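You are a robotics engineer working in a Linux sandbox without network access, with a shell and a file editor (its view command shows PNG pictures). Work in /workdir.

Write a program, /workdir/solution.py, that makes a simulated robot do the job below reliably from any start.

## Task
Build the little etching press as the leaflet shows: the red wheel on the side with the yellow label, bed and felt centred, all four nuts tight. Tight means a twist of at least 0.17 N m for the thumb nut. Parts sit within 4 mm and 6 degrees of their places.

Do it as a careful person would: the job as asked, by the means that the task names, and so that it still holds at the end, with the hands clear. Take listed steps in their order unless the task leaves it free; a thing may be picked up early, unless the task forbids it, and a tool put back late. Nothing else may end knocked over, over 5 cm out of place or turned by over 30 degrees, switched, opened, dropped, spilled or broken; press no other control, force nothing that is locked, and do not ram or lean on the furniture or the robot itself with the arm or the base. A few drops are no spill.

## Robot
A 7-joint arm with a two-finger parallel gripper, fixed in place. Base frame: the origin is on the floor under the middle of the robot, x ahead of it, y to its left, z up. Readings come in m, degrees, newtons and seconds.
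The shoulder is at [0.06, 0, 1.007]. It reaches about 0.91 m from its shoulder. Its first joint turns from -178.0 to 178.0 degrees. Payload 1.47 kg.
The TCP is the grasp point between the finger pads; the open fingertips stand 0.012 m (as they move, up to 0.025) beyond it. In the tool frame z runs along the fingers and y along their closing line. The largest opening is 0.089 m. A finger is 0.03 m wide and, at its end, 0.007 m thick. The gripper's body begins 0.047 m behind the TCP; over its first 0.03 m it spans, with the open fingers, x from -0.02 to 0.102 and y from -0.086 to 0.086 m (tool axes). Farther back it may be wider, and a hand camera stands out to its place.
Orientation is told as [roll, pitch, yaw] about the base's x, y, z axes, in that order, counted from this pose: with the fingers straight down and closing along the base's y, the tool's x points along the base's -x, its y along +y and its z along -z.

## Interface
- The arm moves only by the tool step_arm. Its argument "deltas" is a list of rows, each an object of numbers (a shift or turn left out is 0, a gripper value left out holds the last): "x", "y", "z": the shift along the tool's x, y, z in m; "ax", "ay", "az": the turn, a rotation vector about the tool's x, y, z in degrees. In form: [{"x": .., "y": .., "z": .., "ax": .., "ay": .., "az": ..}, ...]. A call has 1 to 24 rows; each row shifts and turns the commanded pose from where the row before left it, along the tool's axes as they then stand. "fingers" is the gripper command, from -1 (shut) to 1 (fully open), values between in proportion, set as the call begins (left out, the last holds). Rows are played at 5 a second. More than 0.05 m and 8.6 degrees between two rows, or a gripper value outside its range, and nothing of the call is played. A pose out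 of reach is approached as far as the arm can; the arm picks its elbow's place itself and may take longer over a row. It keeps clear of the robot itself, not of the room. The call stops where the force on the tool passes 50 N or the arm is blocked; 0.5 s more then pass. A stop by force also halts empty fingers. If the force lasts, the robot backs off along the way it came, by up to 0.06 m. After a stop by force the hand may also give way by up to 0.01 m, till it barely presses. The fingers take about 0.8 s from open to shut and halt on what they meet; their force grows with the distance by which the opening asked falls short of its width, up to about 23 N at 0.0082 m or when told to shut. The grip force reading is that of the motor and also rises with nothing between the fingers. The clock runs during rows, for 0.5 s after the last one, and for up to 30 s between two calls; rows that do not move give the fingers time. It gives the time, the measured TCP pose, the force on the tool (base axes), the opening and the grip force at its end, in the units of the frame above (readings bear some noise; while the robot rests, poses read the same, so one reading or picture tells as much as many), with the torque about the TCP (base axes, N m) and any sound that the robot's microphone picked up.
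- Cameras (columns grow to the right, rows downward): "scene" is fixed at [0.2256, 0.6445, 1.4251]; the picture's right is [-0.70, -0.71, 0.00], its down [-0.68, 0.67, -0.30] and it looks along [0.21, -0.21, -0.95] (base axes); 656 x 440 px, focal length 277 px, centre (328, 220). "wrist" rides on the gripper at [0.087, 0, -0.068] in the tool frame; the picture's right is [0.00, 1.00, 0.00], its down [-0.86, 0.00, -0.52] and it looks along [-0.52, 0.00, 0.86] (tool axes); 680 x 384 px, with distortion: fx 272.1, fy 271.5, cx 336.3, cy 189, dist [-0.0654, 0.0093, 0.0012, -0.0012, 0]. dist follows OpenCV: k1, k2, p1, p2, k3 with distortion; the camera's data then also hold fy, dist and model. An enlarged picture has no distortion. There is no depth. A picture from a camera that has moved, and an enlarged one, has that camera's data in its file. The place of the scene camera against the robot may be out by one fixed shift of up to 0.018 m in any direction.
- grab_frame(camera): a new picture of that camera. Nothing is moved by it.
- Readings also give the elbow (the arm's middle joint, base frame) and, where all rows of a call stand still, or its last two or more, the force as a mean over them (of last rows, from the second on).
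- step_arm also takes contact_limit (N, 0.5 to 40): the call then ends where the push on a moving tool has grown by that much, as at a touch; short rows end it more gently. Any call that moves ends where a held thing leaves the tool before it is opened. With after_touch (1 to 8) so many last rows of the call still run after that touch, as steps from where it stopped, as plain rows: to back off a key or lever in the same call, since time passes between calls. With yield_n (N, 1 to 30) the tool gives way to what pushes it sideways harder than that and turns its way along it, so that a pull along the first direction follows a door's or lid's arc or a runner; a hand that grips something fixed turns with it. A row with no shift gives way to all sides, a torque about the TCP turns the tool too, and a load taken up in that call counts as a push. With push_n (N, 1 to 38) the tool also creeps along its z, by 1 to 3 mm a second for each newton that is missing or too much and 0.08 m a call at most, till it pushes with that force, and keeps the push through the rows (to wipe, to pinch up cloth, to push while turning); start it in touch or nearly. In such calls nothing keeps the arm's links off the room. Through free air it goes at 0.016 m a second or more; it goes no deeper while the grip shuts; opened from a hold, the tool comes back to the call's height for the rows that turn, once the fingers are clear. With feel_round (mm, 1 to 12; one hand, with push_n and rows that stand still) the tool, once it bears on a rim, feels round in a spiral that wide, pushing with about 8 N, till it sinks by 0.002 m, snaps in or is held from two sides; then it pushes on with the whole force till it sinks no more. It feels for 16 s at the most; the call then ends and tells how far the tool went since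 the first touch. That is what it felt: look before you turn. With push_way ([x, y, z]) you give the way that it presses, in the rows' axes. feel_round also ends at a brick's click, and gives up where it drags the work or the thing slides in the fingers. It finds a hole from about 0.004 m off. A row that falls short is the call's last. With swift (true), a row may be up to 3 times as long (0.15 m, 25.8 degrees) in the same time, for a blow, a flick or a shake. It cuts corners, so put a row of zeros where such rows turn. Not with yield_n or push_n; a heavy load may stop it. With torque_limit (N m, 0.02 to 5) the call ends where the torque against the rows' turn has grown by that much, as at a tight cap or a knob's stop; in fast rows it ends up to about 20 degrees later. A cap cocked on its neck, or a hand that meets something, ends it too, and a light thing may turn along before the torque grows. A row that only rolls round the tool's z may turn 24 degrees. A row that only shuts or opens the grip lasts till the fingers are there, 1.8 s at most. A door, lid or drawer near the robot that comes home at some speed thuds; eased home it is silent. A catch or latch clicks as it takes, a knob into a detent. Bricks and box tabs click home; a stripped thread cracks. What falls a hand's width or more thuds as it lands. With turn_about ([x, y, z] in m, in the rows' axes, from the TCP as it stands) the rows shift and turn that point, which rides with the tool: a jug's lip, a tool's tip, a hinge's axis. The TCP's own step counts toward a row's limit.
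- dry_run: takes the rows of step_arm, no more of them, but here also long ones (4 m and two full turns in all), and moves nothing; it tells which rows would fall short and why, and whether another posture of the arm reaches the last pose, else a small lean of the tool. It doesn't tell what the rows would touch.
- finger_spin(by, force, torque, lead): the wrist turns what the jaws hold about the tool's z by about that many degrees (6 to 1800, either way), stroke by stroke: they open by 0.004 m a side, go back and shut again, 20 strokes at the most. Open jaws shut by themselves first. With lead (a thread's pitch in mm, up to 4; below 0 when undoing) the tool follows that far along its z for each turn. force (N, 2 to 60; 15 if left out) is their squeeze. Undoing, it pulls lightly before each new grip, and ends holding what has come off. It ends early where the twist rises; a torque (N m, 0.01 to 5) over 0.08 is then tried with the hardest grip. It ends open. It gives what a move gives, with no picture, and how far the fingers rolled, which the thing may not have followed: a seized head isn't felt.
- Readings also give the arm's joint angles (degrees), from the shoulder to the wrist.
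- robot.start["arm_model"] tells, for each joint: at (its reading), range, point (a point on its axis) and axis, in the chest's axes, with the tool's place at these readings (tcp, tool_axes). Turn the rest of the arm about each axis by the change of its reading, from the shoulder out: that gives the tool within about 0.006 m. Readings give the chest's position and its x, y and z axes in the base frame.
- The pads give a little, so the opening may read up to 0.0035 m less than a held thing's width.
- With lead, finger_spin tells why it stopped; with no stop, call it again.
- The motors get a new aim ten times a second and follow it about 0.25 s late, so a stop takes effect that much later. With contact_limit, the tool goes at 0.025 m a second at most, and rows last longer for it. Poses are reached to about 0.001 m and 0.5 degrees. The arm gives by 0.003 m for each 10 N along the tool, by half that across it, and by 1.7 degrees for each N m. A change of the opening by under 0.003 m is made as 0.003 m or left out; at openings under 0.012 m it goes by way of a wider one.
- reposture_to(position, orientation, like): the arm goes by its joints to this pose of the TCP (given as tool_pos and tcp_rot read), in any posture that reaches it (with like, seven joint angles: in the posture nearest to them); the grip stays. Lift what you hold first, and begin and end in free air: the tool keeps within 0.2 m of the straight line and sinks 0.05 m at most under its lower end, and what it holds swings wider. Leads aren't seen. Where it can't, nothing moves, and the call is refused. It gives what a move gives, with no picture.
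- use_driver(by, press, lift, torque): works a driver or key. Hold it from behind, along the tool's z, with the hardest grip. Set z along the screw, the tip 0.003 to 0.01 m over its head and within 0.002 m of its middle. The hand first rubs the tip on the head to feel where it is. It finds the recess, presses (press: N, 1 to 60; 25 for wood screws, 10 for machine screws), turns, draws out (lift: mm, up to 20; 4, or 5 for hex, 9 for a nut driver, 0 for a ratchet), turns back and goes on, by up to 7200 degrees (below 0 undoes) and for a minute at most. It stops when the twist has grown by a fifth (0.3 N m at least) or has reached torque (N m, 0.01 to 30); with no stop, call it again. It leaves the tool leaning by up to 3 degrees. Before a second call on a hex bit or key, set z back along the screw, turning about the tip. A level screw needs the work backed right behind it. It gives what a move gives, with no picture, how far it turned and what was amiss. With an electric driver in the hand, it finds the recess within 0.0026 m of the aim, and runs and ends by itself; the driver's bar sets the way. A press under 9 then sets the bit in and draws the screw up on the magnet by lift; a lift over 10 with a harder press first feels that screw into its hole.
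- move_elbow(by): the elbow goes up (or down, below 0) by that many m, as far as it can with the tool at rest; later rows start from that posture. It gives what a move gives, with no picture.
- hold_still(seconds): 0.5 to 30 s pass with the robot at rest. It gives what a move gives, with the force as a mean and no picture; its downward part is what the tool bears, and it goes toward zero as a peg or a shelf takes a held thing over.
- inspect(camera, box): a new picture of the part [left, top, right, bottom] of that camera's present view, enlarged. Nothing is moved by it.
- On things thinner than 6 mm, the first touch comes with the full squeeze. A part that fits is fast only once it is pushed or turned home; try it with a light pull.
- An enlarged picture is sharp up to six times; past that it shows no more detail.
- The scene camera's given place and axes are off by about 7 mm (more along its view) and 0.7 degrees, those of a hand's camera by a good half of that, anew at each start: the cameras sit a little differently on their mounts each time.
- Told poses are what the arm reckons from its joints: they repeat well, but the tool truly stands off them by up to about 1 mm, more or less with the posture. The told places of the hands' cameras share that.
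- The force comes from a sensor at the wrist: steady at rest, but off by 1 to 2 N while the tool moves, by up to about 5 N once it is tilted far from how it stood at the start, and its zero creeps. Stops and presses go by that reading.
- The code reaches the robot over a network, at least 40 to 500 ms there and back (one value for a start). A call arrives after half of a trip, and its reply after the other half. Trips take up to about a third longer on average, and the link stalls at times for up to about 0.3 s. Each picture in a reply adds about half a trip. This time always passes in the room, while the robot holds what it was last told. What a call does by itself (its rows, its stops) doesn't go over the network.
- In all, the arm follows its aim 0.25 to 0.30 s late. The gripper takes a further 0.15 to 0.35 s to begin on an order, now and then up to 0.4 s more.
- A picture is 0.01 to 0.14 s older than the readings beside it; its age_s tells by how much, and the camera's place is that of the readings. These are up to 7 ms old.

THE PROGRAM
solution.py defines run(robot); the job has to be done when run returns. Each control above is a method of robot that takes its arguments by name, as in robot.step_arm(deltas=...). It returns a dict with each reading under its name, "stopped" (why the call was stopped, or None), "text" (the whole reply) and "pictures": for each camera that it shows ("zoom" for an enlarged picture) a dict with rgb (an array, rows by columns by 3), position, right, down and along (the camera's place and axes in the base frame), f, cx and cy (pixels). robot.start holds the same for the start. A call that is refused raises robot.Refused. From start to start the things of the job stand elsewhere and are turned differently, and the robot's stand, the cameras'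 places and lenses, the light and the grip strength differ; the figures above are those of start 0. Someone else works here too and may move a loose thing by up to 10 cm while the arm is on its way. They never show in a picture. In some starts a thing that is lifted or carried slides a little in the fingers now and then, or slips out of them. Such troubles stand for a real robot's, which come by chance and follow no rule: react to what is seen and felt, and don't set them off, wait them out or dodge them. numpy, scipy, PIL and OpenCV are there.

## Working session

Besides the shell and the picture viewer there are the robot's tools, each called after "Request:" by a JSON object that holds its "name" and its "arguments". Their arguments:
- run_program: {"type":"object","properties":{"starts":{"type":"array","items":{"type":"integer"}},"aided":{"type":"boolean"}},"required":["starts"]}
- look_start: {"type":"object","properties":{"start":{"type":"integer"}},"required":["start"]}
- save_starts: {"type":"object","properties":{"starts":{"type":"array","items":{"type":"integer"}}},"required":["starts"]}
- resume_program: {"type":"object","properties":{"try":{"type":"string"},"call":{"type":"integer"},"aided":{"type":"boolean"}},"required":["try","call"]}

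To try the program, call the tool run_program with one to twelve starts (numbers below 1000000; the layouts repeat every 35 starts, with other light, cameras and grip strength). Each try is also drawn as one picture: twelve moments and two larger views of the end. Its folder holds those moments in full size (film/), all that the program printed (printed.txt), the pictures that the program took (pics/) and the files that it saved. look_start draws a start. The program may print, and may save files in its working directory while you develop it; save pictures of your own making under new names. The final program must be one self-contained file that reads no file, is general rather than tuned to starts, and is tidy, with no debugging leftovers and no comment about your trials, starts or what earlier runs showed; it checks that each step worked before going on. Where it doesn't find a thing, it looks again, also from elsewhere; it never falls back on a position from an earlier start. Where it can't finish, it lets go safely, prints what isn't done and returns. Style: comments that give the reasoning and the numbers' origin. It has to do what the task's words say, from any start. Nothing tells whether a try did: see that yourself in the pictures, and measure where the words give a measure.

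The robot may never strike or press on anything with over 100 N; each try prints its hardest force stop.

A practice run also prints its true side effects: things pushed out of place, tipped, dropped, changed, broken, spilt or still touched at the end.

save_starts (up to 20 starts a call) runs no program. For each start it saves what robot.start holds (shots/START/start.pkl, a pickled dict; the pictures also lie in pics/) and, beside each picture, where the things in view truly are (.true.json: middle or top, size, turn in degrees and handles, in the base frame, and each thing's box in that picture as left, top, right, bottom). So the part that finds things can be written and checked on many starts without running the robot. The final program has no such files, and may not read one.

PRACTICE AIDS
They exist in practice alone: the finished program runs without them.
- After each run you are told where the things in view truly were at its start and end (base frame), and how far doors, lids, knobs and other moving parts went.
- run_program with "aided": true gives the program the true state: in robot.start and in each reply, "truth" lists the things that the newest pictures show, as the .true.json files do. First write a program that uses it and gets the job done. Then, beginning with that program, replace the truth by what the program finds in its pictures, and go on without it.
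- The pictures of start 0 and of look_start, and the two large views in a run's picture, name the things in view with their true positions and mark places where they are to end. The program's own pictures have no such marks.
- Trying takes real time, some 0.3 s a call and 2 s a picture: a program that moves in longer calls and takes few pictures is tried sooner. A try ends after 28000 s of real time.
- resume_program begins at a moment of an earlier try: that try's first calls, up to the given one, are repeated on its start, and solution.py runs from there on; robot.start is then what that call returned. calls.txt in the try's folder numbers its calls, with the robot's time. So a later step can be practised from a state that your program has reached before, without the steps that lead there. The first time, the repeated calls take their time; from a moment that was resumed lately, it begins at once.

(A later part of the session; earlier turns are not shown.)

```bash
cd /workdir && ls -la . dev runs | head -100 && cat build.sh && wc -l dev/[a-l]_*.py && cat dev/a_geom.py dev/c_shapes.py
```

```text
.:
total 9764
drwxr-xr-x  8 agent agent    4096 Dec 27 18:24 .
drwxr-xr-x 22 root  root     4096 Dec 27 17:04 ..
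drwxr-xr-x  2 agent agent    4096 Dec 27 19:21 __pycache__
-rwxr-xr-x  1 agent agent     172 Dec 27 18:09 build.sh
drwxr-xr-x  2 agent agent    4096 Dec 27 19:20 dev
-rw-r--r--  1 agent agent       0 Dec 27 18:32 log.txt
-rw-r--r--  1 agent agent 1106158 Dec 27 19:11 m.png
-rw-r--r--  1 agent agent  833659 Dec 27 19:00 m0.png
-rw-r--r--  1 agent agent 4327276 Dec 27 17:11 m1.png
-rw-r--r--  1 agent agent 3561390 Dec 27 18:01 m2.png
-rw-r--r--  1 agent agent     654 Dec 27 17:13 mont.py
drwxr-xr-x  2 agent agent    4096 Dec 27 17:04 pics
drwxr-xr-x 26 agent agent    4096 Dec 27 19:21 runs
drwxr-xr-x 22 agent agent    4096 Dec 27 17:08 shots
-rw-r--r--  1 agent agent  112132 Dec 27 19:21 solution.py
drwxr-xr-x  3 agent agent    4096 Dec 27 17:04 start0
-rw-r--r--  1 agent agent    1033 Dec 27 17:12 tab.py

dev:
total 316
drwxr-xr-x 2 agent agent  4096 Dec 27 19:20 .
drwxr-xr-x 8 agent agent  4096 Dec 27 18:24 ..
-rw-r--r-- 1 agent agent 11768 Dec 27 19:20 a_geom.py
-rw-r--r-- 1 agent agent 12671 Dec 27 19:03 b_view.py
-rw-r--r-- 1 agent agent  2481 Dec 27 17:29 base0.py
-rw-r--r-- 1 agent agent  7908 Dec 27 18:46 big.pkl
-rw-r--r-- 1 agent agent  7232 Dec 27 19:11 c_shapes.py
-rw-r--r-- 1 agent agent  8594 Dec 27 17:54 cal1.pkl
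-rw-r--r-- 1 agent agent  4080 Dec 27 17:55 cal2.pkl
-rw-r--r-- 1 agent agent  4364 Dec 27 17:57 cal3.pkl
-rw-r--r-- 1 agent agent  4320 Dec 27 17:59 cal4.pkl
-rw-r--r-- 1 agent agent  4010 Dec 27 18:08 cal5.pkl
-rw-r--r-- 1 agent agent 11933 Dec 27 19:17 d_search.py
-rw-r--r-- 1 agent agent  2407 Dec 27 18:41 d_tcalib.py
-rw-r--r-- 1 agent agent  9863 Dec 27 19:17 e_arm.py
-rw-r--r-- 1 agent agent  8464 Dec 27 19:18 f_world.py
-rw-r--r-- 1 agent agent  2175 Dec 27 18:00 frame_fit.pkl
-rw-r--r-- 1 agent agent 13965 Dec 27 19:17 g_scout.py
-rw-r--r-- 1 agent agent 12140 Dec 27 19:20 h_plan.py
-rw-r--r-- 1 agent agent 14654 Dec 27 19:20 i_fit.py
-rw-r--r-- 1 agent agent   650 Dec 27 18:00 m_f11.py
-rw-r--r-- 1 agent agent  1577 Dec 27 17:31 m_frame.py
-rw-r--r-- 1 agent agent  1552 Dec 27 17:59 m_joint.py
-rw-r--r-- 1 agent agent  2519 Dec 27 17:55 m_joint2.py
-rw-r--r-- 1 agent agent  4172 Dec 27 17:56 m_joint3.py
-rw-r--r-- 1 agent agent  4320 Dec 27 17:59 m_joint4.py
-rw-r--r-- 1 agent agent  3023 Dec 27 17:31 m_parts.py
-rw-r--r-- 1 agent agent  2916 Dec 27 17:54 meas.py
-rw-r--r-- 1 agent agent 31668 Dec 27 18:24 poses.pkl
-rw-r--r-- 1 agent agent  1675 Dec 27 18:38 sv.py
-rw-r--r-- 1 agent agent  1160 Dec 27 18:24 t1.py
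-rw-r--r-- 1 agent agent  1757 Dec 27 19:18 t10.py
-rw-r--r-- 1 agent agent   794 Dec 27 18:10 t2.py
-rw-r--r-- 1 agent agent   560 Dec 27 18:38 t3.py
-rw-r--r-- 1 agent agent  1654 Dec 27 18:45 t4.py
-rw-r--r-- 1 agent agent   693 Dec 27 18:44 t5.py
-rw-r--r-- 1 agent agent  1716 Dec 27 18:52 t6.py
-rw-r--r-- 1 agent agent   915 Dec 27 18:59 t7.py
-rw-r--r-- 1 agent agent  1039 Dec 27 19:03 t8.py
-rw-r--r-- 1 agent agent   732 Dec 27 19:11 t9.py
-rw-r--r-- 1 agent agent  7035 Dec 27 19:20 x_debug.py
-rw-r--r-- 1 agent agent   897 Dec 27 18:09 x_noise.py
-rw-r--r-- 1 agent agent  6381 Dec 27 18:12 x_phys.py

runs:
total 152
drwxr-xr-x 26 agent agent  4096 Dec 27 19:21 .
drwxr-xr-x  8 agent agent  4096 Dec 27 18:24 ..
drwxr-xr-x  4 agent agent  4096 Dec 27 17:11 002_start0
drwxr-xr-x  4 agent agent  4096 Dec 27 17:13 003_start16
drwxr-xr-x  4 agent agent  4096 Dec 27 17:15 004_start11
drwxr-xr-x  4 agent agent  4096 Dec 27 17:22 005_start11
drwxr-xr-x  4 agent agent  4096 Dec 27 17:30 006_start11
drwxr-xr-x  4 agent agent  4096 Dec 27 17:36 007_start10
drwxr-xr-x  4 agent agent  4096 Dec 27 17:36 007_start9
drwxr-xr-x  4 agent agent  4096 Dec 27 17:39 008_start0
drwxr-xr-x  4 agent agent  4096 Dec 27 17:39 008_start1
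drwxr-xr-x  4 agent agent  4096 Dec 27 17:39 008_start10
drwxr-xr-x  4 agent agent  4096 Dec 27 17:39 008_start13
drwxr-xr-x  4 agent agent  4096 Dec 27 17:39 008_start2
drwxr-xr-x  4 agent agent  4096 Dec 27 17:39 008_start3
drwxr-xr-x  4 agent agent  4096 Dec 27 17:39 008_start4
drwxr-xr-x  4 agent agent  4096 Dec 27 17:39 008_start5
drwxr-xr-x  4 agent agent  4096 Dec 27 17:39 008_start6
drwxr-xr-x  4 agent agent  4096 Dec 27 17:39 008_start7
drwxr-xr-x  4 agent agent  4096 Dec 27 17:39 008_start8
drwxr-xr-x  4 agent agent  4096 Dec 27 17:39 008_start9
drwxr-xr-x  4 agent agent  4096 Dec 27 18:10 009_start0
drwxr-xr-x  4 agent agent  4096 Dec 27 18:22 010_start0
drwxr-xr-x  4 agent agent 12288 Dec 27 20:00 011_start0
drwxr-xr-x  4 agent agent 20480 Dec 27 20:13 011_start10
drwxr-xr-x  4 agent agent 20480 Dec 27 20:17 011_start12
#!/bin/bash
# build.sh [extra files]: concatenates the modules into solution.py
cd /workdir; cat $(ls dev/[a-l]_*.py) "$@" > solution.py; python3 -m py_compile solution.py
   275 dev/a_geom.py
   272 dev/b_view.py
   129 dev/c_shapes.py
   223 dev/d_search.py
    46 dev/d_tcalib.py
   179 dev/e_arm.py
   192 dev/f_world.py
   242 dev/g_scout.py
   224 dev/h_plan.py
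   296 dev/i_fit.py
  2078 total
import collections
import contextlib
import copy
import functools
import itertools

import cv2
import numpy as np
from scipy.ndimage import map_coordinates, maximum_filter1d
from scipy.spatial import ConvexHull, KDTree
from scipy.spatial.transform import Rotation

# ---------------------------------------------------------------------------
# Poses are 4 x 4 matrices. Lengths are in mm and angles in degrees; only the
# Arm and View classes see the robot's metres.
# ---------------------------------------------------------------------------
X, Y, Z = np.eye(3)


def unit(v):
    v = np.asarray(v, float)
    return v / np.maximum(np.linalg.norm(v, axis=-1, keepdims=True), 1e-12)


def shift(x=0.0, y=0.0, z=0.0):
    T = np.eye(4)
    T[:3, 3] = x, y, z
    return T


def turn(axis, degrees):
    T = np.eye(4)
    T[:3, :3] = cv2.Rodrigues(unit(axis) * np.radians(degrees))[0]
    return T


def pose(R, p):
    """One pose, or a row of them."""
    T = np.zeros(np.broadcast_shapes(np.shape(R)[:-2], np.shape(p)[:-1]) + (4, 4))
    T[..., :3, :3], T[..., :3, 3], T[..., 3, 3] = R, p, 1
    return T


def inv(T):
    return pose(T[:3, :3].T, -T[:3, :3].T @ T[:3, 3])


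def about(point, T):
    """The turn T, made about that point."""
    return shift(*point) @ T @ shift(*-np.asarray(point))


def apply(T, points):
    return np.asarray(points, float) @ T[:3, :3].T + T[:3, 3]


def rotvec(R):
    return np.degrees(Rotation.from_matrix(R[:3, :3]).as_rotvec())


def angle(a, b):
    return float(np.degrees(np.arccos(np.clip(unit(a) @ unit(b), -1, 1))))


def heading(v):
    return float(np.degrees(np.arctan2(v[1], v[0])))


def wrap(degrees):
    return (degrees + 180) % 360 - 180


def gap(A, B):
    """Distance and angle between two poses."""
    return np.linalg.norm(A[:3, 3] - B[:3, 3]), np.linalg.norm(rotvec(inv(A) @ B))


def nudged(T, step):
    """T shifted by step[:3] and turned about its own origin by step[3:] (rad), in outer axes."""
    return pose(cv2.Rodrigues(np.array(step[3:6]))[0] @ T[:3, :3], T[:3, 3] + step[:3])


def aligning(a, b):
    """The shortest turn that takes direction a to direction b."""
    axis = np.cross(a, b)
    if np.linalg.norm(axis) < 1e-9:
        axis = np.cross(a, [0.3, 0.5, 0.8])
    return turn(axis, angle(a, b))


def blend(A, B, share):
    """The pose that lies this share of the way from A to B."""
    step = np.r_[B[:3, 3] - A[:3, 3], np.radians(rotvec(B @ inv(A)))]
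    return nudged(A, step * share)


def sphere_points(count):
    """Evenly spread directions (a Fibonacci spiral)."""
    z = 1 - (2 * np.arange(count) + 1) / count
    phi = np.arange(count) * np.pi * (3 - np.sqrt(5))
    return np.c_[np.sqrt(1 - z * z) * np.cos(phi), np.sqrt(1 - z * z) * np.sin(phi), z]


DIRECTIONS = sphere_points(300)  # about 12 degrees apart


# ---------------------------------------------------------------------------
# Shapes: every thing is a union of convex solids, each given by its corners.
# ---------------------------------------------------------------------------
def box(xs, ys, zs):
    """All points with these coordinates: the corners of a box, or a lattice."""
    return np.stack(np.meshgrid(xs, ys, zs, indexing="ij"), -1).reshape(-1, 3).astype(float)


def lathe(profile, sides=24):
    """A convex solid of revolution about z from (radius, z) pairs."""
    phi = np.arange(sides) * 2 * np.pi / sides
    return np.array([(r * np.cos(a), r * np.sin(a), z) for r, z in profile for a in phi])


def prism(outline, axis, a, b):
    """A flat outline drawn out from a to b along the axis with that number."""
    return np.array([np.insert(np.array(p, float), axis, t) for p in outline for t in (a, b)])


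def mirrored(solids, *axes):
    for axis in axes:
        solids = solids + [s * (1 - 2 * axis) for s in solids]
    return solids


class Solids:
    """A union of convex solids, as half-spaces, for distance and sight tests."""

    def __init__(self, solids):
        hulls = [ConvexHull(corners) for corners in solids]
        planes = [np.float32(np.unique(hull.equations.round(5) + 0.0, axis=0)) for hull in hulls]
        self.pieces = [(p, hull.min_bound[:, None], hull.max_bound[:, None]) for p, hull in zip(planes, hulls)]
        self.planes = np.vstack(planes)
        self.first = np.cumsum([0] + [len(p) for p in planes[:-1]])
        self.each, self.corners = solids, np.vstack(solids)
        self.low, self.high = self.corners.min(0), self.corners.max(0)
        self.middle = (self.low + self.high) / 2
        self.radius = np.linalg.norm(self.corners - self.middle, axis=1).max()

    def heights(self, points):
        return self.planes[:, :3] @ np.asarray(points, np.float32).T + self.planes[:, 3:]

    def distance(self, points, reach=2.0):
        """Below 0 inside; outside it exceeds neither the true distance nor reach."""
        found = np.full(len(points), reach, np.float32)
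        near = np.flatnonzero(((points > self.low - reach) & (points < self.high + reach)).all(1))
        columns = np.ascontiguousarray(points[near].T, np.float32)
        for planes, low, high in self.pieces if len(near) else ():
            close = ((columns > low - reach) & (columns < high + reach)).all(0)
            index = near[close]
            found[index] = np.minimum(found[index], (planes[:, :3] @ columns[:, close] + planes[:, 3:]).max(0))
        return found

    def hides(self, points, eye):
        """Which points have a solid between themselves and the eye.

        The solids are shrunk by 0.2 mm, so that no edge hides itself.
        """
        near, far = self.heights(points) + 0.2, self.heights([eye]) + 0.2
        with np.errstate(divide="ignore", invalid="ignore"):
            cut = near / (near - far)
        enter = np.where(near > 0, np.where(far < 0, cut, 2), 0)
        leave = np.where((near <= 0) & (far > 0), cut, 1)
        return (np.maximum.reduceat(enter, self.first) < np.minimum.reduceat(leave, self.first)).any(0)


def in_sight(points, eye, things):
    """Which points none of the (solids, pose) pairs hides from the eye."""
    shown = np.ones(len(points), bool)
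    for solids, T in things:
        index, back = np.flatnonzero(shown), inv(T)
        local, origin = apply(back, points[index]), apply(back, eye)
        near = np.linalg.norm(np.cross(unit(local - origin), solids.middle - origin), axis=1) < solids.radius
        if near.any():
            shown[index[near]] = ~solids.hides(local[near], origin)
    return shown


class Shape(Solids):
    """A thing's solids, with sample points on its edges and on its faces.

    paints: (colour, solids) pairs, the most telling colour first.
    marks: (closed outline, face normal) pairs for holes, which show as edges
    but do not change the solid.
    flips: the axes about which half a turn leaves the thing as it was.
    axis: its axis, if it is round.
    rests: the directions that point down when it lies at rest, the usual one first.
    widths: its width along x, y and z where the jaws can take it that way, else 0.
    weight: in N, where that matters.
    """

    def __init__(self, name, paints, marks=(), spacing=2.0, flips=(), axis=None, rests=(-Z,), widths=(), weight=0):
        self.painted = [(corners, colour) for colour, solids in paints for corners in solids]
        super().__init__([corners for corners, _ in self.painted])
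        self.name, self.axis, self.rests, self.widths, self.weight = name, axis, unit(rests), widths, weight
        self.paints = tuple(colour for colour, _ in paints)
        self.twins = np.array([np.eye(4)] + [about(self.middle, turn(a, 180)) for a in flips])
        self.spins = np.array([np.eye(4)] if axis is None else [turn(axis, a) for a in range(0, 360, 15)])
        self._aspects = {}
        edges, skin = [], []
        random = np.random.default_rng(0)
        for colour, (_, solids) in enumerate(paints):
            for corners in solids:
                hull = ConvexHull(corners)
                normals = hull.equations[:, :3]
                for i, triangle in enumerate(hull.simplices):
                    for k, j in enumerate(hull.neighbors[i]):
                        if i < j and normals[i] @ normals[j] < 0.9999:
                            edges.append((*corners[np.delete(triangle, k)], normals[i], normals[j]))
                    a, b, c = corners[triangle]
                    area = np.linalg.norm(np.cross(b - a, c - a)) / 2
                    count = int(area / (1.5 * spacing) ** 2 + random.random())
                    skin += [(w @ corners[triangle], normals[i], colour) for w in random.dirichlet([1] * 3, count)]
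        points, normals, colours = (np.array(column) for column in zip(*skin))
        bare = self.distance(points + 0.3 * normals) > 0.1
        self.skin, self.skin_normal, self.skin_paint = points[bare], normals[bare], colours[bare]

        point, along, left, right = self._sample(edges, spacing)
        # Where two solids meet flush there is no edge to be seen: of a ring of
        # points round it, about half or all then lie inside the union.
        phi = (np.arange(24) + 0.5) * np.pi / 12
        ring = np.cos(phi)[:, None, None] * left + np.sin(phi)[:, None, None] * np.cross(along, left)
        inside = np.array([self.distance(point + 0.2 * r) < 0 for r in ring]).sum(0)
        smooth = (left * right).sum(1) > 0.92
        keep = np.where(smooth, inside < 14, (np.abs(inside - 12) > 0) & (inside < 23))
        columns = [c[keep] for c in (point, along, left, right, smooth)]
        if marks:
            drawn = self._sample([(a, b, n, n) for outline, n in marks
                                  for a, b in zip(outline, np.roll(outline, 1, 0))], spacing / 1.5)
            drawn.append(np.zeros(len(drawn[0]), bool))
            columns = [np.concatenate(pair) for pair in zip(columns, drawn)]
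        self.point, self.along, self.left, self.right, self.smooth = columns
        self.cloud = np.vstack([self.skin, self.point])

    @staticmethod
    def _sample(edges, spacing):
        rows, owed = [], 0.5
        for a, b, left, right in edges:
            owed += np.linalg.norm(b - a) / spacing
            count, owed = int(owed), owed % 1
            rows += [(a + (b - a) * (k + 0.5) / count, unit(b - a), left, right) for k in range(count)]
        return [np.array(column) for column in zip(*rows)]

    def keep_edges(self, keep):
        self.point, self.along, self.left, self.right, self.smooth = (
            column[keep] for column in (self.point, self.along, self.left, self.right, self.smooth))

    def seen_edges(self, eye):
        """The edge samples that show from the eye (given in the thing's own axes).

        A round surface has an edge only where it turns away from the eye.
        """
        sight = unit(eye - self.point)
        left, right = (self.left * sight).sum(1), (self.right * sight).sum(1)
        index = np.flatnonzero(np.where(self.smooth, left * right < 0, np.maximum(left, right) > 0.05))
        return index[~self.hides(self.point[index], eye)]

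    def seen_skin(self, eye):
        index = np.flatnonzero((self.skin_normal * unit(eye - self.skin)).sum(1) > 0.2)
        return index[~self.hides(self.skin[index], eye)]

    def aspect(self, k):
        """An even choice of the edge and face samples that show from DIRECTIONS[k]."""
        if k not in self._aspects:
            eye = self.middle + DIRECTIONS[k] * (300 + 2 * self.radius)
            self._aspects[k] = [np.resize(index if len(index) else 0, count) if len(index) < count
                                else index[np.arange(count) * len(index) // count]
                                for index, count in ((self.seen_edges(eye), 96), (self.seen_skin(eye), 48))]
        return self._aspects[k]


# ---------------------------------------------------------------------------
# The kit. All sizes were measured by fitting these shapes to close pictures.
# Standing parts have their origin in the middle of their underside, rollers
# in the middle of their barrel.
# ---------------------------------------------------------------------------
CHEEK_Y, STUD_X = 37.0, 27.0  # middle of a cheek, and of a stud
SLOT_Z, REST_Z, POST_Z, STUD_Z = 21.5, 46.5, 93.0, 109.0  # slot floor, bed rests, cheek tops, stud tips
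BOARD_Z, RISER_Z = 8.0, 17.0


def frame_shape():
    """The bed runs along x, and the yellow label lies on the side of -y."""
    post = prism([(8.45, 9.6), (36, 9.6), (36, POST_Z), (10.3, POST_Z), (8.45, 89.7)], 1, 32.05, 41.95)
    sill = box((-8.45, 8.45), (32.05, 41.95), (9.6, SLOT_Z))
    rest = box((61.2, 70.8), (-32.8, 32.8), (9.6, REST_Z - 5))
    pad = box((61.2, 70.8), (-32.8, 32.8), (REST_Z - 5, REST_Z))
    lip = prism([(27.5, REST_Z), (32.8, REST_Z), (32.8, 50.9), (29.8, 50.9)], 0, 61.2, 70.8)
    stud = lathe([(3, POST_Z), (3, STUD_Z - 2), (2, STUD_Z)], 18) + (STUD_X, CHEEK_Y, 0)
    base = box((-94.4, 94.4), (-45.4, 45.4), (3.2, 9.6))
    label = box((42.9, 91.2), (-45.1, -34), (9.5, 9.95))
    return Shape("frame", [("green", [base] + mirrored([post], X, Y) + mirrored([sill], Y) + mirrored([rest], X)),
                           ("grey", mirrored([pad], X) + mirrored([lip, stud], X, Y)), ("yellow", [label])], spacing=3)


def slider_shape(name, colour, notched):
    """A body that fits the slot, between two flanges that are chamfered underneath."""
    top = 8 if notched else 16
    flange = prism([(6.6, 0), (8.5, 0), (8.5, top), (5.5, top), (5.5, 1.9)], 0, -12, 12)
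    solids = mirrored([flange], Y) + [box((-8, 8), (-5.5, 5.5), (0, top))]
    if notched:
        ear = prism([(4.3, 8), (12, 8), (12, 16), (7.2, 16), (4.3, 12.4)], 1, 5.5, 8.5)
        wall = prism([(4.3, 8), (8, 8), (8, 16), (7.2, 16), (4.3, 12.4)], 1, -5.5, 5.5)
        solids += mirrored([ear], X, Y) + mirrored([wall], X)
    return Shape(name, [(colour, solids)], spacing=1, flips=[Z], rests=(-Z, X, -X, Y, -Y, Z), widths=(24, 17, 16))


def drum(radius, a, b, chamfer=1.2, sides=24):
    """A cylinder along y from a to b."""
    profile = [(radius - chamfer, a), (radius, a + chamfer), (radius, b - chamfer), (radius - chamfer, b)]
    return lathe(profile, sides)[:, [0, 2, 1]]


def hole(radius, x, z):
    return lathe([(radius, z)]) + (x, 0, 0), Z if z else -Z


def slab_shape(name, colour, length, width, height, **more):
    slab = box((-length / 2, length / 2), (-width / 2, width / 2), (0, height))
    return Shape(name, [(colour, [slab])], flips=(X, Y, Z), rests=(-Z, Z), widths=(0, width, 0), **more)


def roller_board_shape():
    """The board with two V cradles for each roller and two risers each for bed and felt."""
    solids = [box((-120, 120), (-105, 105), (0, BOARD_Z))]
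    for x, middle, top in ((32, -35, 24), (88, -15, 32)):
        half = prism([(0, BOARD_Z), (14, BOARD_Z), (14, top), (12, top), (0, top - 9)], 1, 17, 23)
        solids += [s + (x, middle, 0) for s in mirrored([half], X, Y)]
    for x, y, reach in ((-60, -35, 35), (-30, 69.5, 55)):
        solids += [s + (x, y, 0) for s in mirrored([box((reach - 4, reach + 4), (-20, 20), (BOARD_Z, RISER_Z))], X)]
    return Shape("roller board", [("wood", solids)], spacing=3)


def fittings_board_shape():
    """The board with two risers for each yoke bar."""
    risers = [box((x - 3, x + 3), (65, 75), (BOARD_Z, RISER_Z)) for x in (39, 67)]
    board = box((-110, 110), (-105, 105), (0, BOARD_Z))
    return Shape("fittings board", [("wood", [board] + mirrored(risers, X))], spacing=3)


def rounded(half, low, high, radius):
    """The outline of a plate with round corners."""
    return [(side * (half - radius + radius * np.cos(a)), z)
            for side in (-1, 1) for a in np.radians([0, 30, 60, 90])
            for z in (high - radius + radius * np.sin(a), low + radius - radius * np.sin(a))]


FRAME = frame_shape()
BEARING = slider_shape("bearing", "brass", True)
BLOCK = slider_shape("pressure block", "blue", False)
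BARREL = drum(13, -27.2, 27.2, sides=36)
DRIVE = Shape("drive roller", [("red", [drum(27, -66.2, -56.2, sides=48)]),
                               ("grey", [BARREL, drum(3.7, -56.2, 46.7, 0.5), drum(7.4, -69.2, -66.2, 0.5)])],
              spacing=1.5, axis=Y, widths=(26, 0, 0), weight=3)
ROLLER = Shape("top roller", [("grey", [BARREL, drum(3.7, -42, 42, 0.5)] + mirrored([drum(7.8, 33.1, 41.1)], Y))],
               spacing=1.5, flips=[Z], axis=Y, widths=(26, 0, 0), weight=2.5)
BED = slab_shape("bed", "grey", 170, 54, 6, spacing=3, weight=1.5)
FELT = slab_shape("felt", "cream", 110, 52, 2.8, spacing=2.5)
YOKE = slab_shape("yoke bar", "grey", 72, 14, 7.8, spacing=1.5,
                  marks=[hole(3.7, x, z) for x in (-27.2, 27.2) for z in (0, 7.8)])
NUT = Shape("thumb nut", [("brass", [lathe([(12.5, 6), (12.5, 14), (11.55, 15)], 36), lathe([(8.1, 0), (8.1, 6)])])],
            [hole(4.35, 0, 15), hole(4.35, 0, 0)], 1, axis=Z, rests=(-Z, X, Z), widths=(0, 25, 15))
ROLLER_BOARD, FITTINGS_BOARD = roller_board_shape(), fittings_board_shape()
# The leaflet's panel leans back from its foot, which is taken as the origin.
LEAFLET = Shape("leaflet", [("paper", [prism([(0, 0), (3, 0), (155, 264), (152, 264)], 0, -212, 212)])], spacing=6)


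def fingertip(opening):
    """How far the fingertips stand beyond the TCP. Each finger swings on a 55 mm link."""
    return np.sqrt(55 ** 2 - (opening / 2 - 8.9) ** 2) - 29.6


def finger_shape(opening):
    """Both fingers in tool axes, exactly enough to calibrate the camera on: a pad on a plate."""
    pad = prism(rounded(14.6, -35, -1.5, 2.6), 1, 0.05, 2.15)
    plate = prism(rounded(15.8, -36, 0, 3.85), 1, 2.15, 7.1)
    solids = mirrored([s + (0, opening / 2, fingertip(opening)) for s in (pad, plate)], Y)
    shape = Shape("fingers", [("grey", solids)], spacing=1)
    shape.keep_edges(shape.point[:, 2] > fingertip(opening) - 28)  # farther back the links join in
    return shape


@functools.lru_cache(None)
def hand(opening, whole=True):
    """The hand's outer form in tool axes: all of it, or only the jaws that its camera sees."""
    y, z = opening / 2, fingertip(opening)
    pad = box((-14.6, 14.6), (y, y + 3), (z - 36, z - 1.5))
    plate = prism([(-15.8, z - 36), (-15.8, z - 2.3), (-13.5, z), (13.5, z), (15.8, z - 2.3), (15.8, z - 36)],
                  1, y + 2.15, y + 7.1)
    back = prism([(y + 5, z - 8), (y + 7.1, z - 8), (y + 14.2, z - 12), (y + 20, z - 44), (y + 5, z - 44)], 0, -8, 8)
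    link = prism([(y + 3, z - 36), (y + 20, z - 36), (y + 42, z - 46), (y + 42, z - 66), (50, -77), (12, -47)],
                 0, -20, 20)
    palm = box((-20, 20), (-52, 52), (-77, -47))
    body = np.vstack([box((-20, 20), (-52, 52), (-77,)), box((-42, 42), (-55, 55), (-110, -160))])
    wrist = lathe([(50, -160), (65, -200), (65, -310)], 12)
    camera = box((68, 103), (-22, 22), (-90, -50))
    strut = np.vstack([box((68, 103), (-12, 12), (-90, -70)), box((20,), (-12, 12), (-150, -90))])
    return Solids(mirrored([pad, plate, back, link], Y) + ([palm, body, wrist, camera, strut] if whole else []))
```

```bash
cd /workdir && cat dev/f_world.py dev/h_plan.py
```

```text
# ---------------------------------------------------------------------------
# What is known of the bench, and moving clear of it
# ---------------------------------------------------------------------------
class Mishap(Exception):
    """Something near spot is not as it was thought to be: look again before going on."""

    def __init__(self, what, spot=None):
        super().__init__(what)
        self.spot = spot


class Seat:
    """A part's place in the frame's axes. It may be let go up to drop mm above it."""

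    def __init__(self, shape, x, y, z, drop):
        self.shape, self.pose, self.drop = shape, shift(x, y, z), drop


# The leaflet's steps in their order. Each height is the sum of the parts below.
# The lips beside the bed keep the fingers from going all the way down with it.
# The nuts go on crosswise, so that each yoke bar is soon held.
SEATS = [
    *(Seat(BEARING, 0, y, SLOT_Z, 6) for y in (CHEEK_Y, -CHEEK_Y)),
    Seat(DRIVE, 0, 0, 33.5, 2),
    Seat(BED, 0, 0, REST_Z, 6),
    Seat(FELT, 0, 0, 52.5, 6),
    Seat(ROLLER, 0, 0, 68.5, 2),
    *(Seat(BLOCK, 0, y, 76.5, 4) for y in (CHEEK_Y, -CHEEK_Y)),
    *(Seat(YOKE, 0, y, POST_Z, 4) for y in (CHEEK_Y, -CHEEK_Y)),
    *(Seat(NUT, i * STUD_X, j * CHEEK_Y, 101, 0) for i, j in ((1, 1), (-1, -1), (1, -1), (-1, 1))),
]

# Where the boards' risers and cradles take the larger parts.
HOMES = {BED: (ROLLER_BOARD, [(-30, 69.5, RISER_Z)]), FELT: (ROLLER_BOARD, [(-60, -35, RISER_Z)]),
         ROLLER: (ROLLER_BOARD, [(32, -35, 30)]), DRIVE: (ROLLER_BOARD, [(88, -15, 38)]),
         YOKE: (FITTINGS_BOARD, [(-53, 70, RISER_Z), (53, 70, RISER_Z)])}


class Thing:
    """A shape at a pose; it unpacks as that pair."""

    def __init__(self, shape, T, score=0.0):
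        self.shape, self.pose, self.score = shape, T, score
        self.seat = None  # the seat that it has been seen in
        self.width = None  # the width by which it is held
        self.tight = False
        self.tries = 0

    def __iter__(self):
        return iter((self.shape, self.pose))

    @property
    def middle(self):
        return apply(self.pose, self.shape.middle)

    def offset(self, goal):
        """By how many mm and degrees it is off that pose, as far as its symmetry lets one tell."""
        shape, local = self.shape, inv(goal) @ self.pose
        degrees = min(gap(local, S)[1] if shape.axis is None else angle((local @ S)[:3, :3] @ shape.axis, shape.axis)
                      for S in shape.twins)
        return np.linalg.norm(apply(local, shape.middle) - shape.middle), degrees


def clearance(body, T, things, reach):
    """The distance from the body at T to the nearest of the things, up to reach."""
    least = reach
    for shape, U in things:
        local = inv(T) @ U
        if body.distance(apply(local, [shape.middle]), shape.radius + reach)[0] < shape.radius + reach - 0.1:
            least = min(least, body.distance(apply(local, shape.cloud), reach).min(),
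                        shape.distance(apply(inv(local), body.corners), reach).min())
    return least


class World:
    """The things found so far."""

    def __init__(self):
        self.bench = 750.0  # a usual table height, till the frame has been measured
        self.top = None  # the bench top's corners in the leaflet's axes
        self.fixtures = {}  # the frame, the leaflet and the boards, by shape
        self.parts = []
        self.load = None  # the part in the jaws, with its pose in tool axes

    @property
    def frame(self):
        return self.fixtures[FRAME].pose

    def things(self, but=None):
        return [thing for thing in (*self.fixtures.values(), *self.parts) if thing is not but]

    def loose(self, but=None):
        return [part for part in self.parts if not part.seat and part is not but]

    def missing(self, shape):
        known = [part for part in (*self.parts, self.load) if part and part.shape is shape]
        return sum(seat.shape is shape for seat in SEATS) - len(known)

    def move_frame(self, T):
        change = T @ inv(self.frame)
        for thing in [self.fixtures[FRAME]] + [part for part in self.parts if part.seat]:
            thing.pose = change @ thing.pose

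    def room(self, body, T, reach, but=None):
        """How far the body at T is from the bench and from all things on it, up to reach."""
        return min(apply(T, body.corners)[:, 2].min() - self.bench, clearance(body, T, self.things(but), reach))

    def over(self, shape, T, but):
        """A loose part that keeps the shape from going straight up from T or down to it, if any."""
        points = np.vstack([apply(shift(z=rise) @ T, shape.cloud) for rise in (5, 12, 25, 45, 70)])
        for other in self.loose(but):
            if other.shape.distance(apply(inv(other.pose), points)).min() < -1.5:
                return other
        return None


class Pilot:
    """Moves the hand, and what it holds, clear of all known things."""

    def __init__(self, arm, world):
        self.arm, self.world = arm, world

    def bodies(self, tool, opening=None):
        load = self.world.load
        return [(hand(opening or round(self.arm.opening)), tool)] + ([(load.shape, tool @ load.pose)] if load else [])

    def room(self, tool, reach, opening=None):
        return min(self.world.room(body, T, reach) for body, T in self.bodies(tool, opening))

    def lifted(self, tool, height):
        """The pose raised, if need be, till nothing of the hand is under that height above the bench."""
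        lowest = min(apply(T, body.corners)[:, 2].min() for body, T in self.bodies(tool))
        return shift(z=max(0, self.world.bench + height - lowest)) @ tool

    def hover(self, tool, margin, opening=None):
        """The lowest pose straight over that one which can be reached from above with margin to spare."""
        rise = self.lifted(tool, STUD_Z + 10 + margin)[2, 3] - tool[2, 3]
        while rise > 0:
            spare = self.room(shift(z=rise) @ tool, margin + 20, opening) - margin
            if spare < 1:
                break
            rise = max(0, rise - spare)
        return shift(z=rise) @ tool

    def cruising(self, tool):
        """The pose raised to a height at which the hand may travel.

        The empty hand stays above the frame's height, in case something has been
        moved. A load is carried low, so that it does not go far if it slips.
        Till the leaflet is found, the hand stays above that too.
        """
        tool = self.lifted(tool, 300 if LEAFLET not in self.world.fixtures else 65 if self.world.load else 120)
        while (room := self.room(tool, 18)) < 17:
            tool = shift(z=max(17 - room, 6)) @ tool
        return tool

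    def travel(self, goal):
        """Go up, across and down to the goal."""
        arm = self.arm
        path = arm.swing(goal)
        heights = maximum_filter1d([self.cruising(T)[2, 3] for T in path], 3)
        path[:, 2, 3] = np.minimum(np.maximum.accumulate(heights), np.maximum.accumulate(heights[::-1])[::-1])
        # What has been raised out of reach is drawn in toward the shoulder.
        for _ in range(10):
            far = np.isnan(arm.solve(path)[:, 0])
            path[far, :2, 3] += 8 * unit(arm.shoulder[:2] - path[far, :2, 3])
        # A pose given twice makes a row of rest, which keeps the arm from cutting that corner.
        self.go([path[0], *path, path[-1], goal], 20 if self.world.load else 40)

    def go(self, poses, stride):
        """Move through free air, and make sure that the hand has got there."""
        arm = self.arm
        for _ in range(3):
            if not arm.play(poses, stride):
                raise Mishap(f"a move was stopped ({arm.stopped})", arm.tool[:3, 3])
            distance, degrees = gap(arm.tool, poses[-1])
            if distance < 1.2 and degrees < 0.7:
                return
            arm.aim, poses, stride = arm.tool, poses[-1:], 10
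        if distance > 4 or degrees > 3:
            raise Mishap("the arm fell short of a pose", arm.tool[:3, 3])

    def withdraw(self):
        """Draw the open jaws back along themselves, rise till there is room, and open them wide."""
        arm = self.arm
        if self.room(arm.tool, 12, WIDE) < 12:
            arm.play([arm.aim @ shift(z=-25)], stride=4, settle=0, contact_limit=10)
            arm.play([self.hover(arm.aim, 12, WIDE)], stride=5, settle=0, contact_limit=10)
        if arm.opening < WIDE - 3:
            arm.fingers(WIDE)


# ---------------------------------------------------------------------------
# Planning how to take a part and where to put it. Every choice has a cost,
# about 1 for each thing that makes it somewhat less sure.
# ---------------------------------------------------------------------------
PLAY = 7  # the jaws open by this much more than a part's width
ROOMY = 8  # more clearance than this makes no difference
Move = collections.namedtuple("Move", "cost start grasp width goal lift")


@functools.lru_cache(None)
def jaws_at_work(width):
    """The room that the hand takes up as it opens from that width and shuts again."""
    return Solids([np.vstack(pair) for pair in zip(hand(width).each, hand(width + PLAY).each)])


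@functools.lru_cache(None)
def probes(width):
    """The few points of the working hand that are likeliest to touch something."""
    tip, y = fingertip(width), width / 2
    jaws = [box((-13.5, -5, 5, 13.5), (y + 2.2, y + 7.1), [tip]), box((-14.6, 14.6), [y], [tip - 1.5]),
            box((-15.8, 15.8), [y + 7.1 + PLAY / 2], tip - np.array([3, 14, 30])), box((-20, 20), [y + 45], [tip - 47])]
    return np.vstack(mirrored(jaws, Y) + [box((68, 103), (-22, 22), [-50])])


@functools.lru_cache(None)
def grasps(shape):
    """All fair ways to hold the shape: tool poses in its axes, widths and costs.

    A grasp is better the deeper the pads bite, and the less the part's weight, or
    a push of 2 N at its middle, tries to turn it between them.
    """
    found = []
    for across, width in zip(np.eye(3), shape.widths):
        if not width:
            continue
        points = box(*[[middle] if flat else np.linspace(low + 0.2, high - 0.2, int(min(high - low, 40) * 1.3) | 1)
                       for low, high, middle, flat in zip(shape.low, shape.high, shape.middle, across)])
        # The pads touch where the shape is just that wide.
        touch = [(shape.distance(points + side * (width / 2 - 0.15)) < 0) & (shape.distance(points + side * (width / 2 + 1)) > 0)
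                 for side in (across, -across)]
        patch = points[touch[0] & touch[1]]
        centre = (patch.min(0) + patch.max(0)) / 2
        least = min(4, 0.35 * np.sort(np.ptp(patch, axis=0))[1])
        for degrees in np.arange(0, 360, 7.5):
            along = apply(turn(across, degrees), np.roll(across, 1))
            R = np.array([np.cross(across, along), across, along]).T
            x, _, z = ((patch - centre) @ R).T
            steps = int((np.abs(x).max() + 8) / 2.5)
            for offset in 2.5 * np.arange(-steps, steps + 1):
                under = np.abs(x - offset) < 14.6
                if not under.any():
                    continue
                ends = z[under].min() + np.array([0.9, 1.6, 2.4, 3.4, 4.6, 6, 7.5, 9, 12, 15])
                depth = np.minimum(14.6 - np.abs(x[under] - offset), ends[:, None] - z[under])
                share = (depth > 0) / (depth > 0).sum(1, keepdims=True)
                spots = np.c_[x[under], z[under]]
                lever = np.linalg.norm(share @ spots, axis=1)
                spread = np.sqrt(np.maximum(share @ (spots ** 2).sum(1) - lever ** 2, 0))
                bites = depth.max(1)
                costs = (8 / (np.minimum(bites, 9) + 0.5) + 0.15 * (shape.weight + 2) * lever / (spread + 2)
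                         + 0.02 * (np.abs(share @ x[under] - offset) + ends - z[under].min()))
                found += [(pose(R, centre + R @ (offset, 0, end + 1.5 - fingertip(width))), width, cost)
                          for end, cost, bite in zip(ends, costs, bites) if bite > least and cost < 10]
    return tuple(np.array(column) for column in zip(*found))


def can_screw(tools):
    """Which grasps hold a nut from above, along its axis."""
    return (tools[:, 2, 2] < -0.9999) & (np.abs(tools[:, :2, 3]).max(1) < 0.5)


def lean_cost(up):
    """The cost of a hand whose fingers point that much upward; -1 is straight down."""
    lean = np.degrees(np.arccos(np.clip(-up, -1, 1)))
    return np.where(lean < 66, lean / 100 + (lean / 42) ** 2, np.inf)


def crowding(room):
    return np.where(room > 0.15, 1.5 / (np.maximum(room, 0) + 0.3), np.inf)


def squared(shape, T):
    """The pose of a round shape, turned about its axis till the jaws can close level on it."""
    if shape.axis is None:
        return T
    across = np.eye(3)[np.flatnonzero(shape.widths)[0]]
    up = T[2, :3]
    return T @ turn(shape.axis, np.degrees(np.arctan2(-across @ up, np.cross(shape.axis, across) @ up)))


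def alike(shape, T):
    """All poses in which the shape looks as it does at T."""
    return (T @ shape.twins[:, None] @ shape.spins).reshape(-1, 4, 4)


def lying(shape, down):
    """Poses in which the shape stands on z = 0 so that it comes to rest with that direction down.

    To turn a part over, the hand has to lean so far that it helps to set the part
    down on an edge, from which it settles by itself.
    """
    level, found = aligning(down, -Z), []
    for axis, lean in [(X, 0)] + [(axis, 22) for axis in (X, -X, Y, -Y)]:
        T = turn(axis, lean) @ level @ shift(*-shape.middle)
        corners = apply(T, shape.corners)
        edge = corners[corners[:, 2].argmin()]
        if not lean or (edge @ np.cross(axis, Z) > 2 and shape.radius < 25):
            found += [turn(Z, a) @ shift(z=-edge[2]) @ T for a in range(0, 360, 30)]
    return np.array(found)


class Planner:
    def __init__(self, arm, world):
        self.arm, self.world = arm, world

    def rough_costs(self, tools, widths, part):
        """For many poses of the working hand, a lower bound of the cost; and the part of it that is exact."""
        world, flat = self.world, tools.reshape(-1, 4, 4)
        widths = np.repeat(widths, tools.shape[1])
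        posture, room = lean_cost(flat[:, 2, 2]), np.zeros(len(flat))
        for width in np.unique(widths):
            index = np.flatnonzero((widths == width) & np.isfinite(posture))
            points = probes(width) @ flat[index, :3, :3].transpose(0, 2, 1) + flat[index, None, :3, 3]
            least = np.minimum(points[..., 2].min(1, initial=np.inf) - world.bench, ROOMY)
            for shape, T in world.things(part):
                near = (least > 0) & (np.linalg.norm(flat[index, :3, 3] - apply(T, shape.middle), axis=1) < shape.radius + 130)
                distance = shape.distance(apply(inv(T), points[near].reshape(-1, 3)), ROOMY)
                least[near] = np.minimum(least[near], distance.reshape(-1, points.shape[1]).min(1))
            room[index] = least
        index = np.flatnonzero(np.isfinite(crowding(room)))
        # The hand comes and goes from above, where the arm's reach is shorter.
        above = flat[index]
        above[:, 2, 3] = np.maximum(above[:, 2, 3], world.bench + 165)
        posture[index] += 2 * np.maximum(self.arm.strain(flat[index]), self.arm.strain(above)) ** 2
        return (posture + crowding(room)).reshape(tools.shape[:2]), posture.reshape(tools.shape[:2])

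    def release(self, tool, width, part, drop):
        """The least cost, and the height for it, of working the jaws up to drop mm over that pose."""
        best = np.inf, 0
        for lift in range(drop + 1):
            if 0.25 * lift + crowding(ROOMY) < best[0]:
                room = self.world.room(jaws_at_work(width), shift(z=lift) @ tool, ROOMY, part)
                best = min(best, (0.25 * lift + crowding(room), lift))
        return best

    def cheapest(self, poses, bounds, postures, grasp, width, part, drop):
        """The cost, the pose and the lift that are best for this grasp among the part's poses."""
        best = np.inf, None, 0
        for k in np.argsort(bounds)[:6]:
            if bounds[k] < best[0]:
                cost, lift = self.release(poses[k] @ grasp, width, part, drop)
                if cost + postures[k] < best[0]:
                    best = cost + postures[k], poses[k], lift
        return best

    def plan(self, part, goals, drop, screw=False):
        """The best Move that takes the part to one of the goals, or None.

        Grasps are tried in the order of their lower bounds, till none can do better.
        """
        shape, held = part.shape, part is self.world.load
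        if held:
            tools, widths, costs, starts = inv(part.pose)[None], np.array([part.width]), np.zeros(1), goals[:0]
        else:
            tools, widths, costs = grasps(shape)
            starts = squared(shape, part.pose) @ shape.spins
            costs = np.where(can_screw(tools) | (not screw), costs, np.inf)
        bounds = costs + sum(lean_cost((poses[:, 2, :3] @ tools[:, :3, 2].T).min(0)) + crowding(ROOMY)
                             for poses in (starts, goals) if len(poses))
        order, best = np.argsort(bounds), Move(np.inf, *[None] * 5)
        for batch in np.array_split(order, len(order) * (len(starts) + len(goals)) // 8000 + 1):
            batch = batch[bounds[batch] < best.cost]
            if not len(batch):
                break
            put, put_posture = self.rough_costs(shift(z=drop) @ goals @ tools[batch, None], widths[batch], part)
            fit_to_put = np.isfinite(put.min(1))
            batch, put, put_posture = batch[fit_to_put], put[fit_to_put], put_posture[fit_to_put]
            take, take_posture = self.rough_costs(starts @ tools[batch, None], widths[batch], part)
            totals = costs[batch] + put.min(1) + (0 if held else take.min(1))
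            for k in np.argsort(totals)[:60]:
                if totals[k] > best.cost - 0.05 or np.isinf(totals[k]):
                    break
                grasp, width = tools[batch[k]], widths[batch[k]]
                if not held and clearance(hand(width + PLAY), grasp, [(shape, np.eye(4))], ROOMY) < 2.5:
                    continue
                first, start, _ = (0, None, 0) if held else self.cheapest(starts, take[k], take_posture[k], grasp, width, part, 0)
                if costs[batch[k]] + first + put[k].min() < best.cost:
                    second, goal, lift = self.cheapest(goals, put[k], put_posture[k], grasp, width, part, drop)
                    if costs[batch[k]] + first + second < best.cost:
                        best = Move(costs[batch[k]] + first + second, start, grasp, width, goal, lift)
        return best if np.isfinite(best.cost) else None

    def to_seat(self, part, seat):
        return self.plan(part, alike(part.shape, self.world.frame @ seat.pose), seat.drop, part.shape is NUT)

    def free_spots(self, part):
        """Three places on the fittings board with room all round, the best first."""
        world = self.world
        spots = apply(world.fixtures[FITTINGS_BOARD].pose, box(range(-80, 81, 5), range(-75, 76, 5), [BOARD_Z]))
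        points = np.vstack([apply(T, shape.cloud) for shape, T in world.things(part)])
        height = points[:, 2] - spots[0, 2]
        room = KDTree(points[(height > 3) & (height < 150), :2]).query(spots[:, :2])[0] - part.shape.radius
        # The arm is most at ease about half a metre from its shoulder.
        merit = np.minimum(room, 45) - 0.15 * np.abs(np.linalg.norm((spots - self.arm.shoulder)[:, :2], axis=1) - 500)
        merit[room < 5] = -np.inf
        for _ in range(3):
            if np.isfinite(merit.max()):
                spot = spots[merit.argmax()]
                merit[np.linalg.norm(spots - spot, axis=1) < 40] = -np.inf
                yield spot

    def aside(self, part):
        """A Move that puts the part down where it is easy to take, the right way up if that can be done."""
        shape, world = part.shape, self.world
        board, homes = HOMES.get(shape, (None, ()))
        choices = [alike(shape, T) for home in homes
                   if clearance(shape, T := world.fixtures[board].pose @ shift(*home), world.loose(part), 5) > 4]
        spots = list(self.free_spots(part))
        for rests in (shape.rests[:1], shape.rests[1:-1], shape.rests[1:][-1:]):
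            if len(rests):
                choices += [shift(*spot) @ np.vstack([lying(shape, down) for down in rests]) for spot in spots]
        return next((move for goals in choices if (move := self.plan(part, goals, 4))), None)
```

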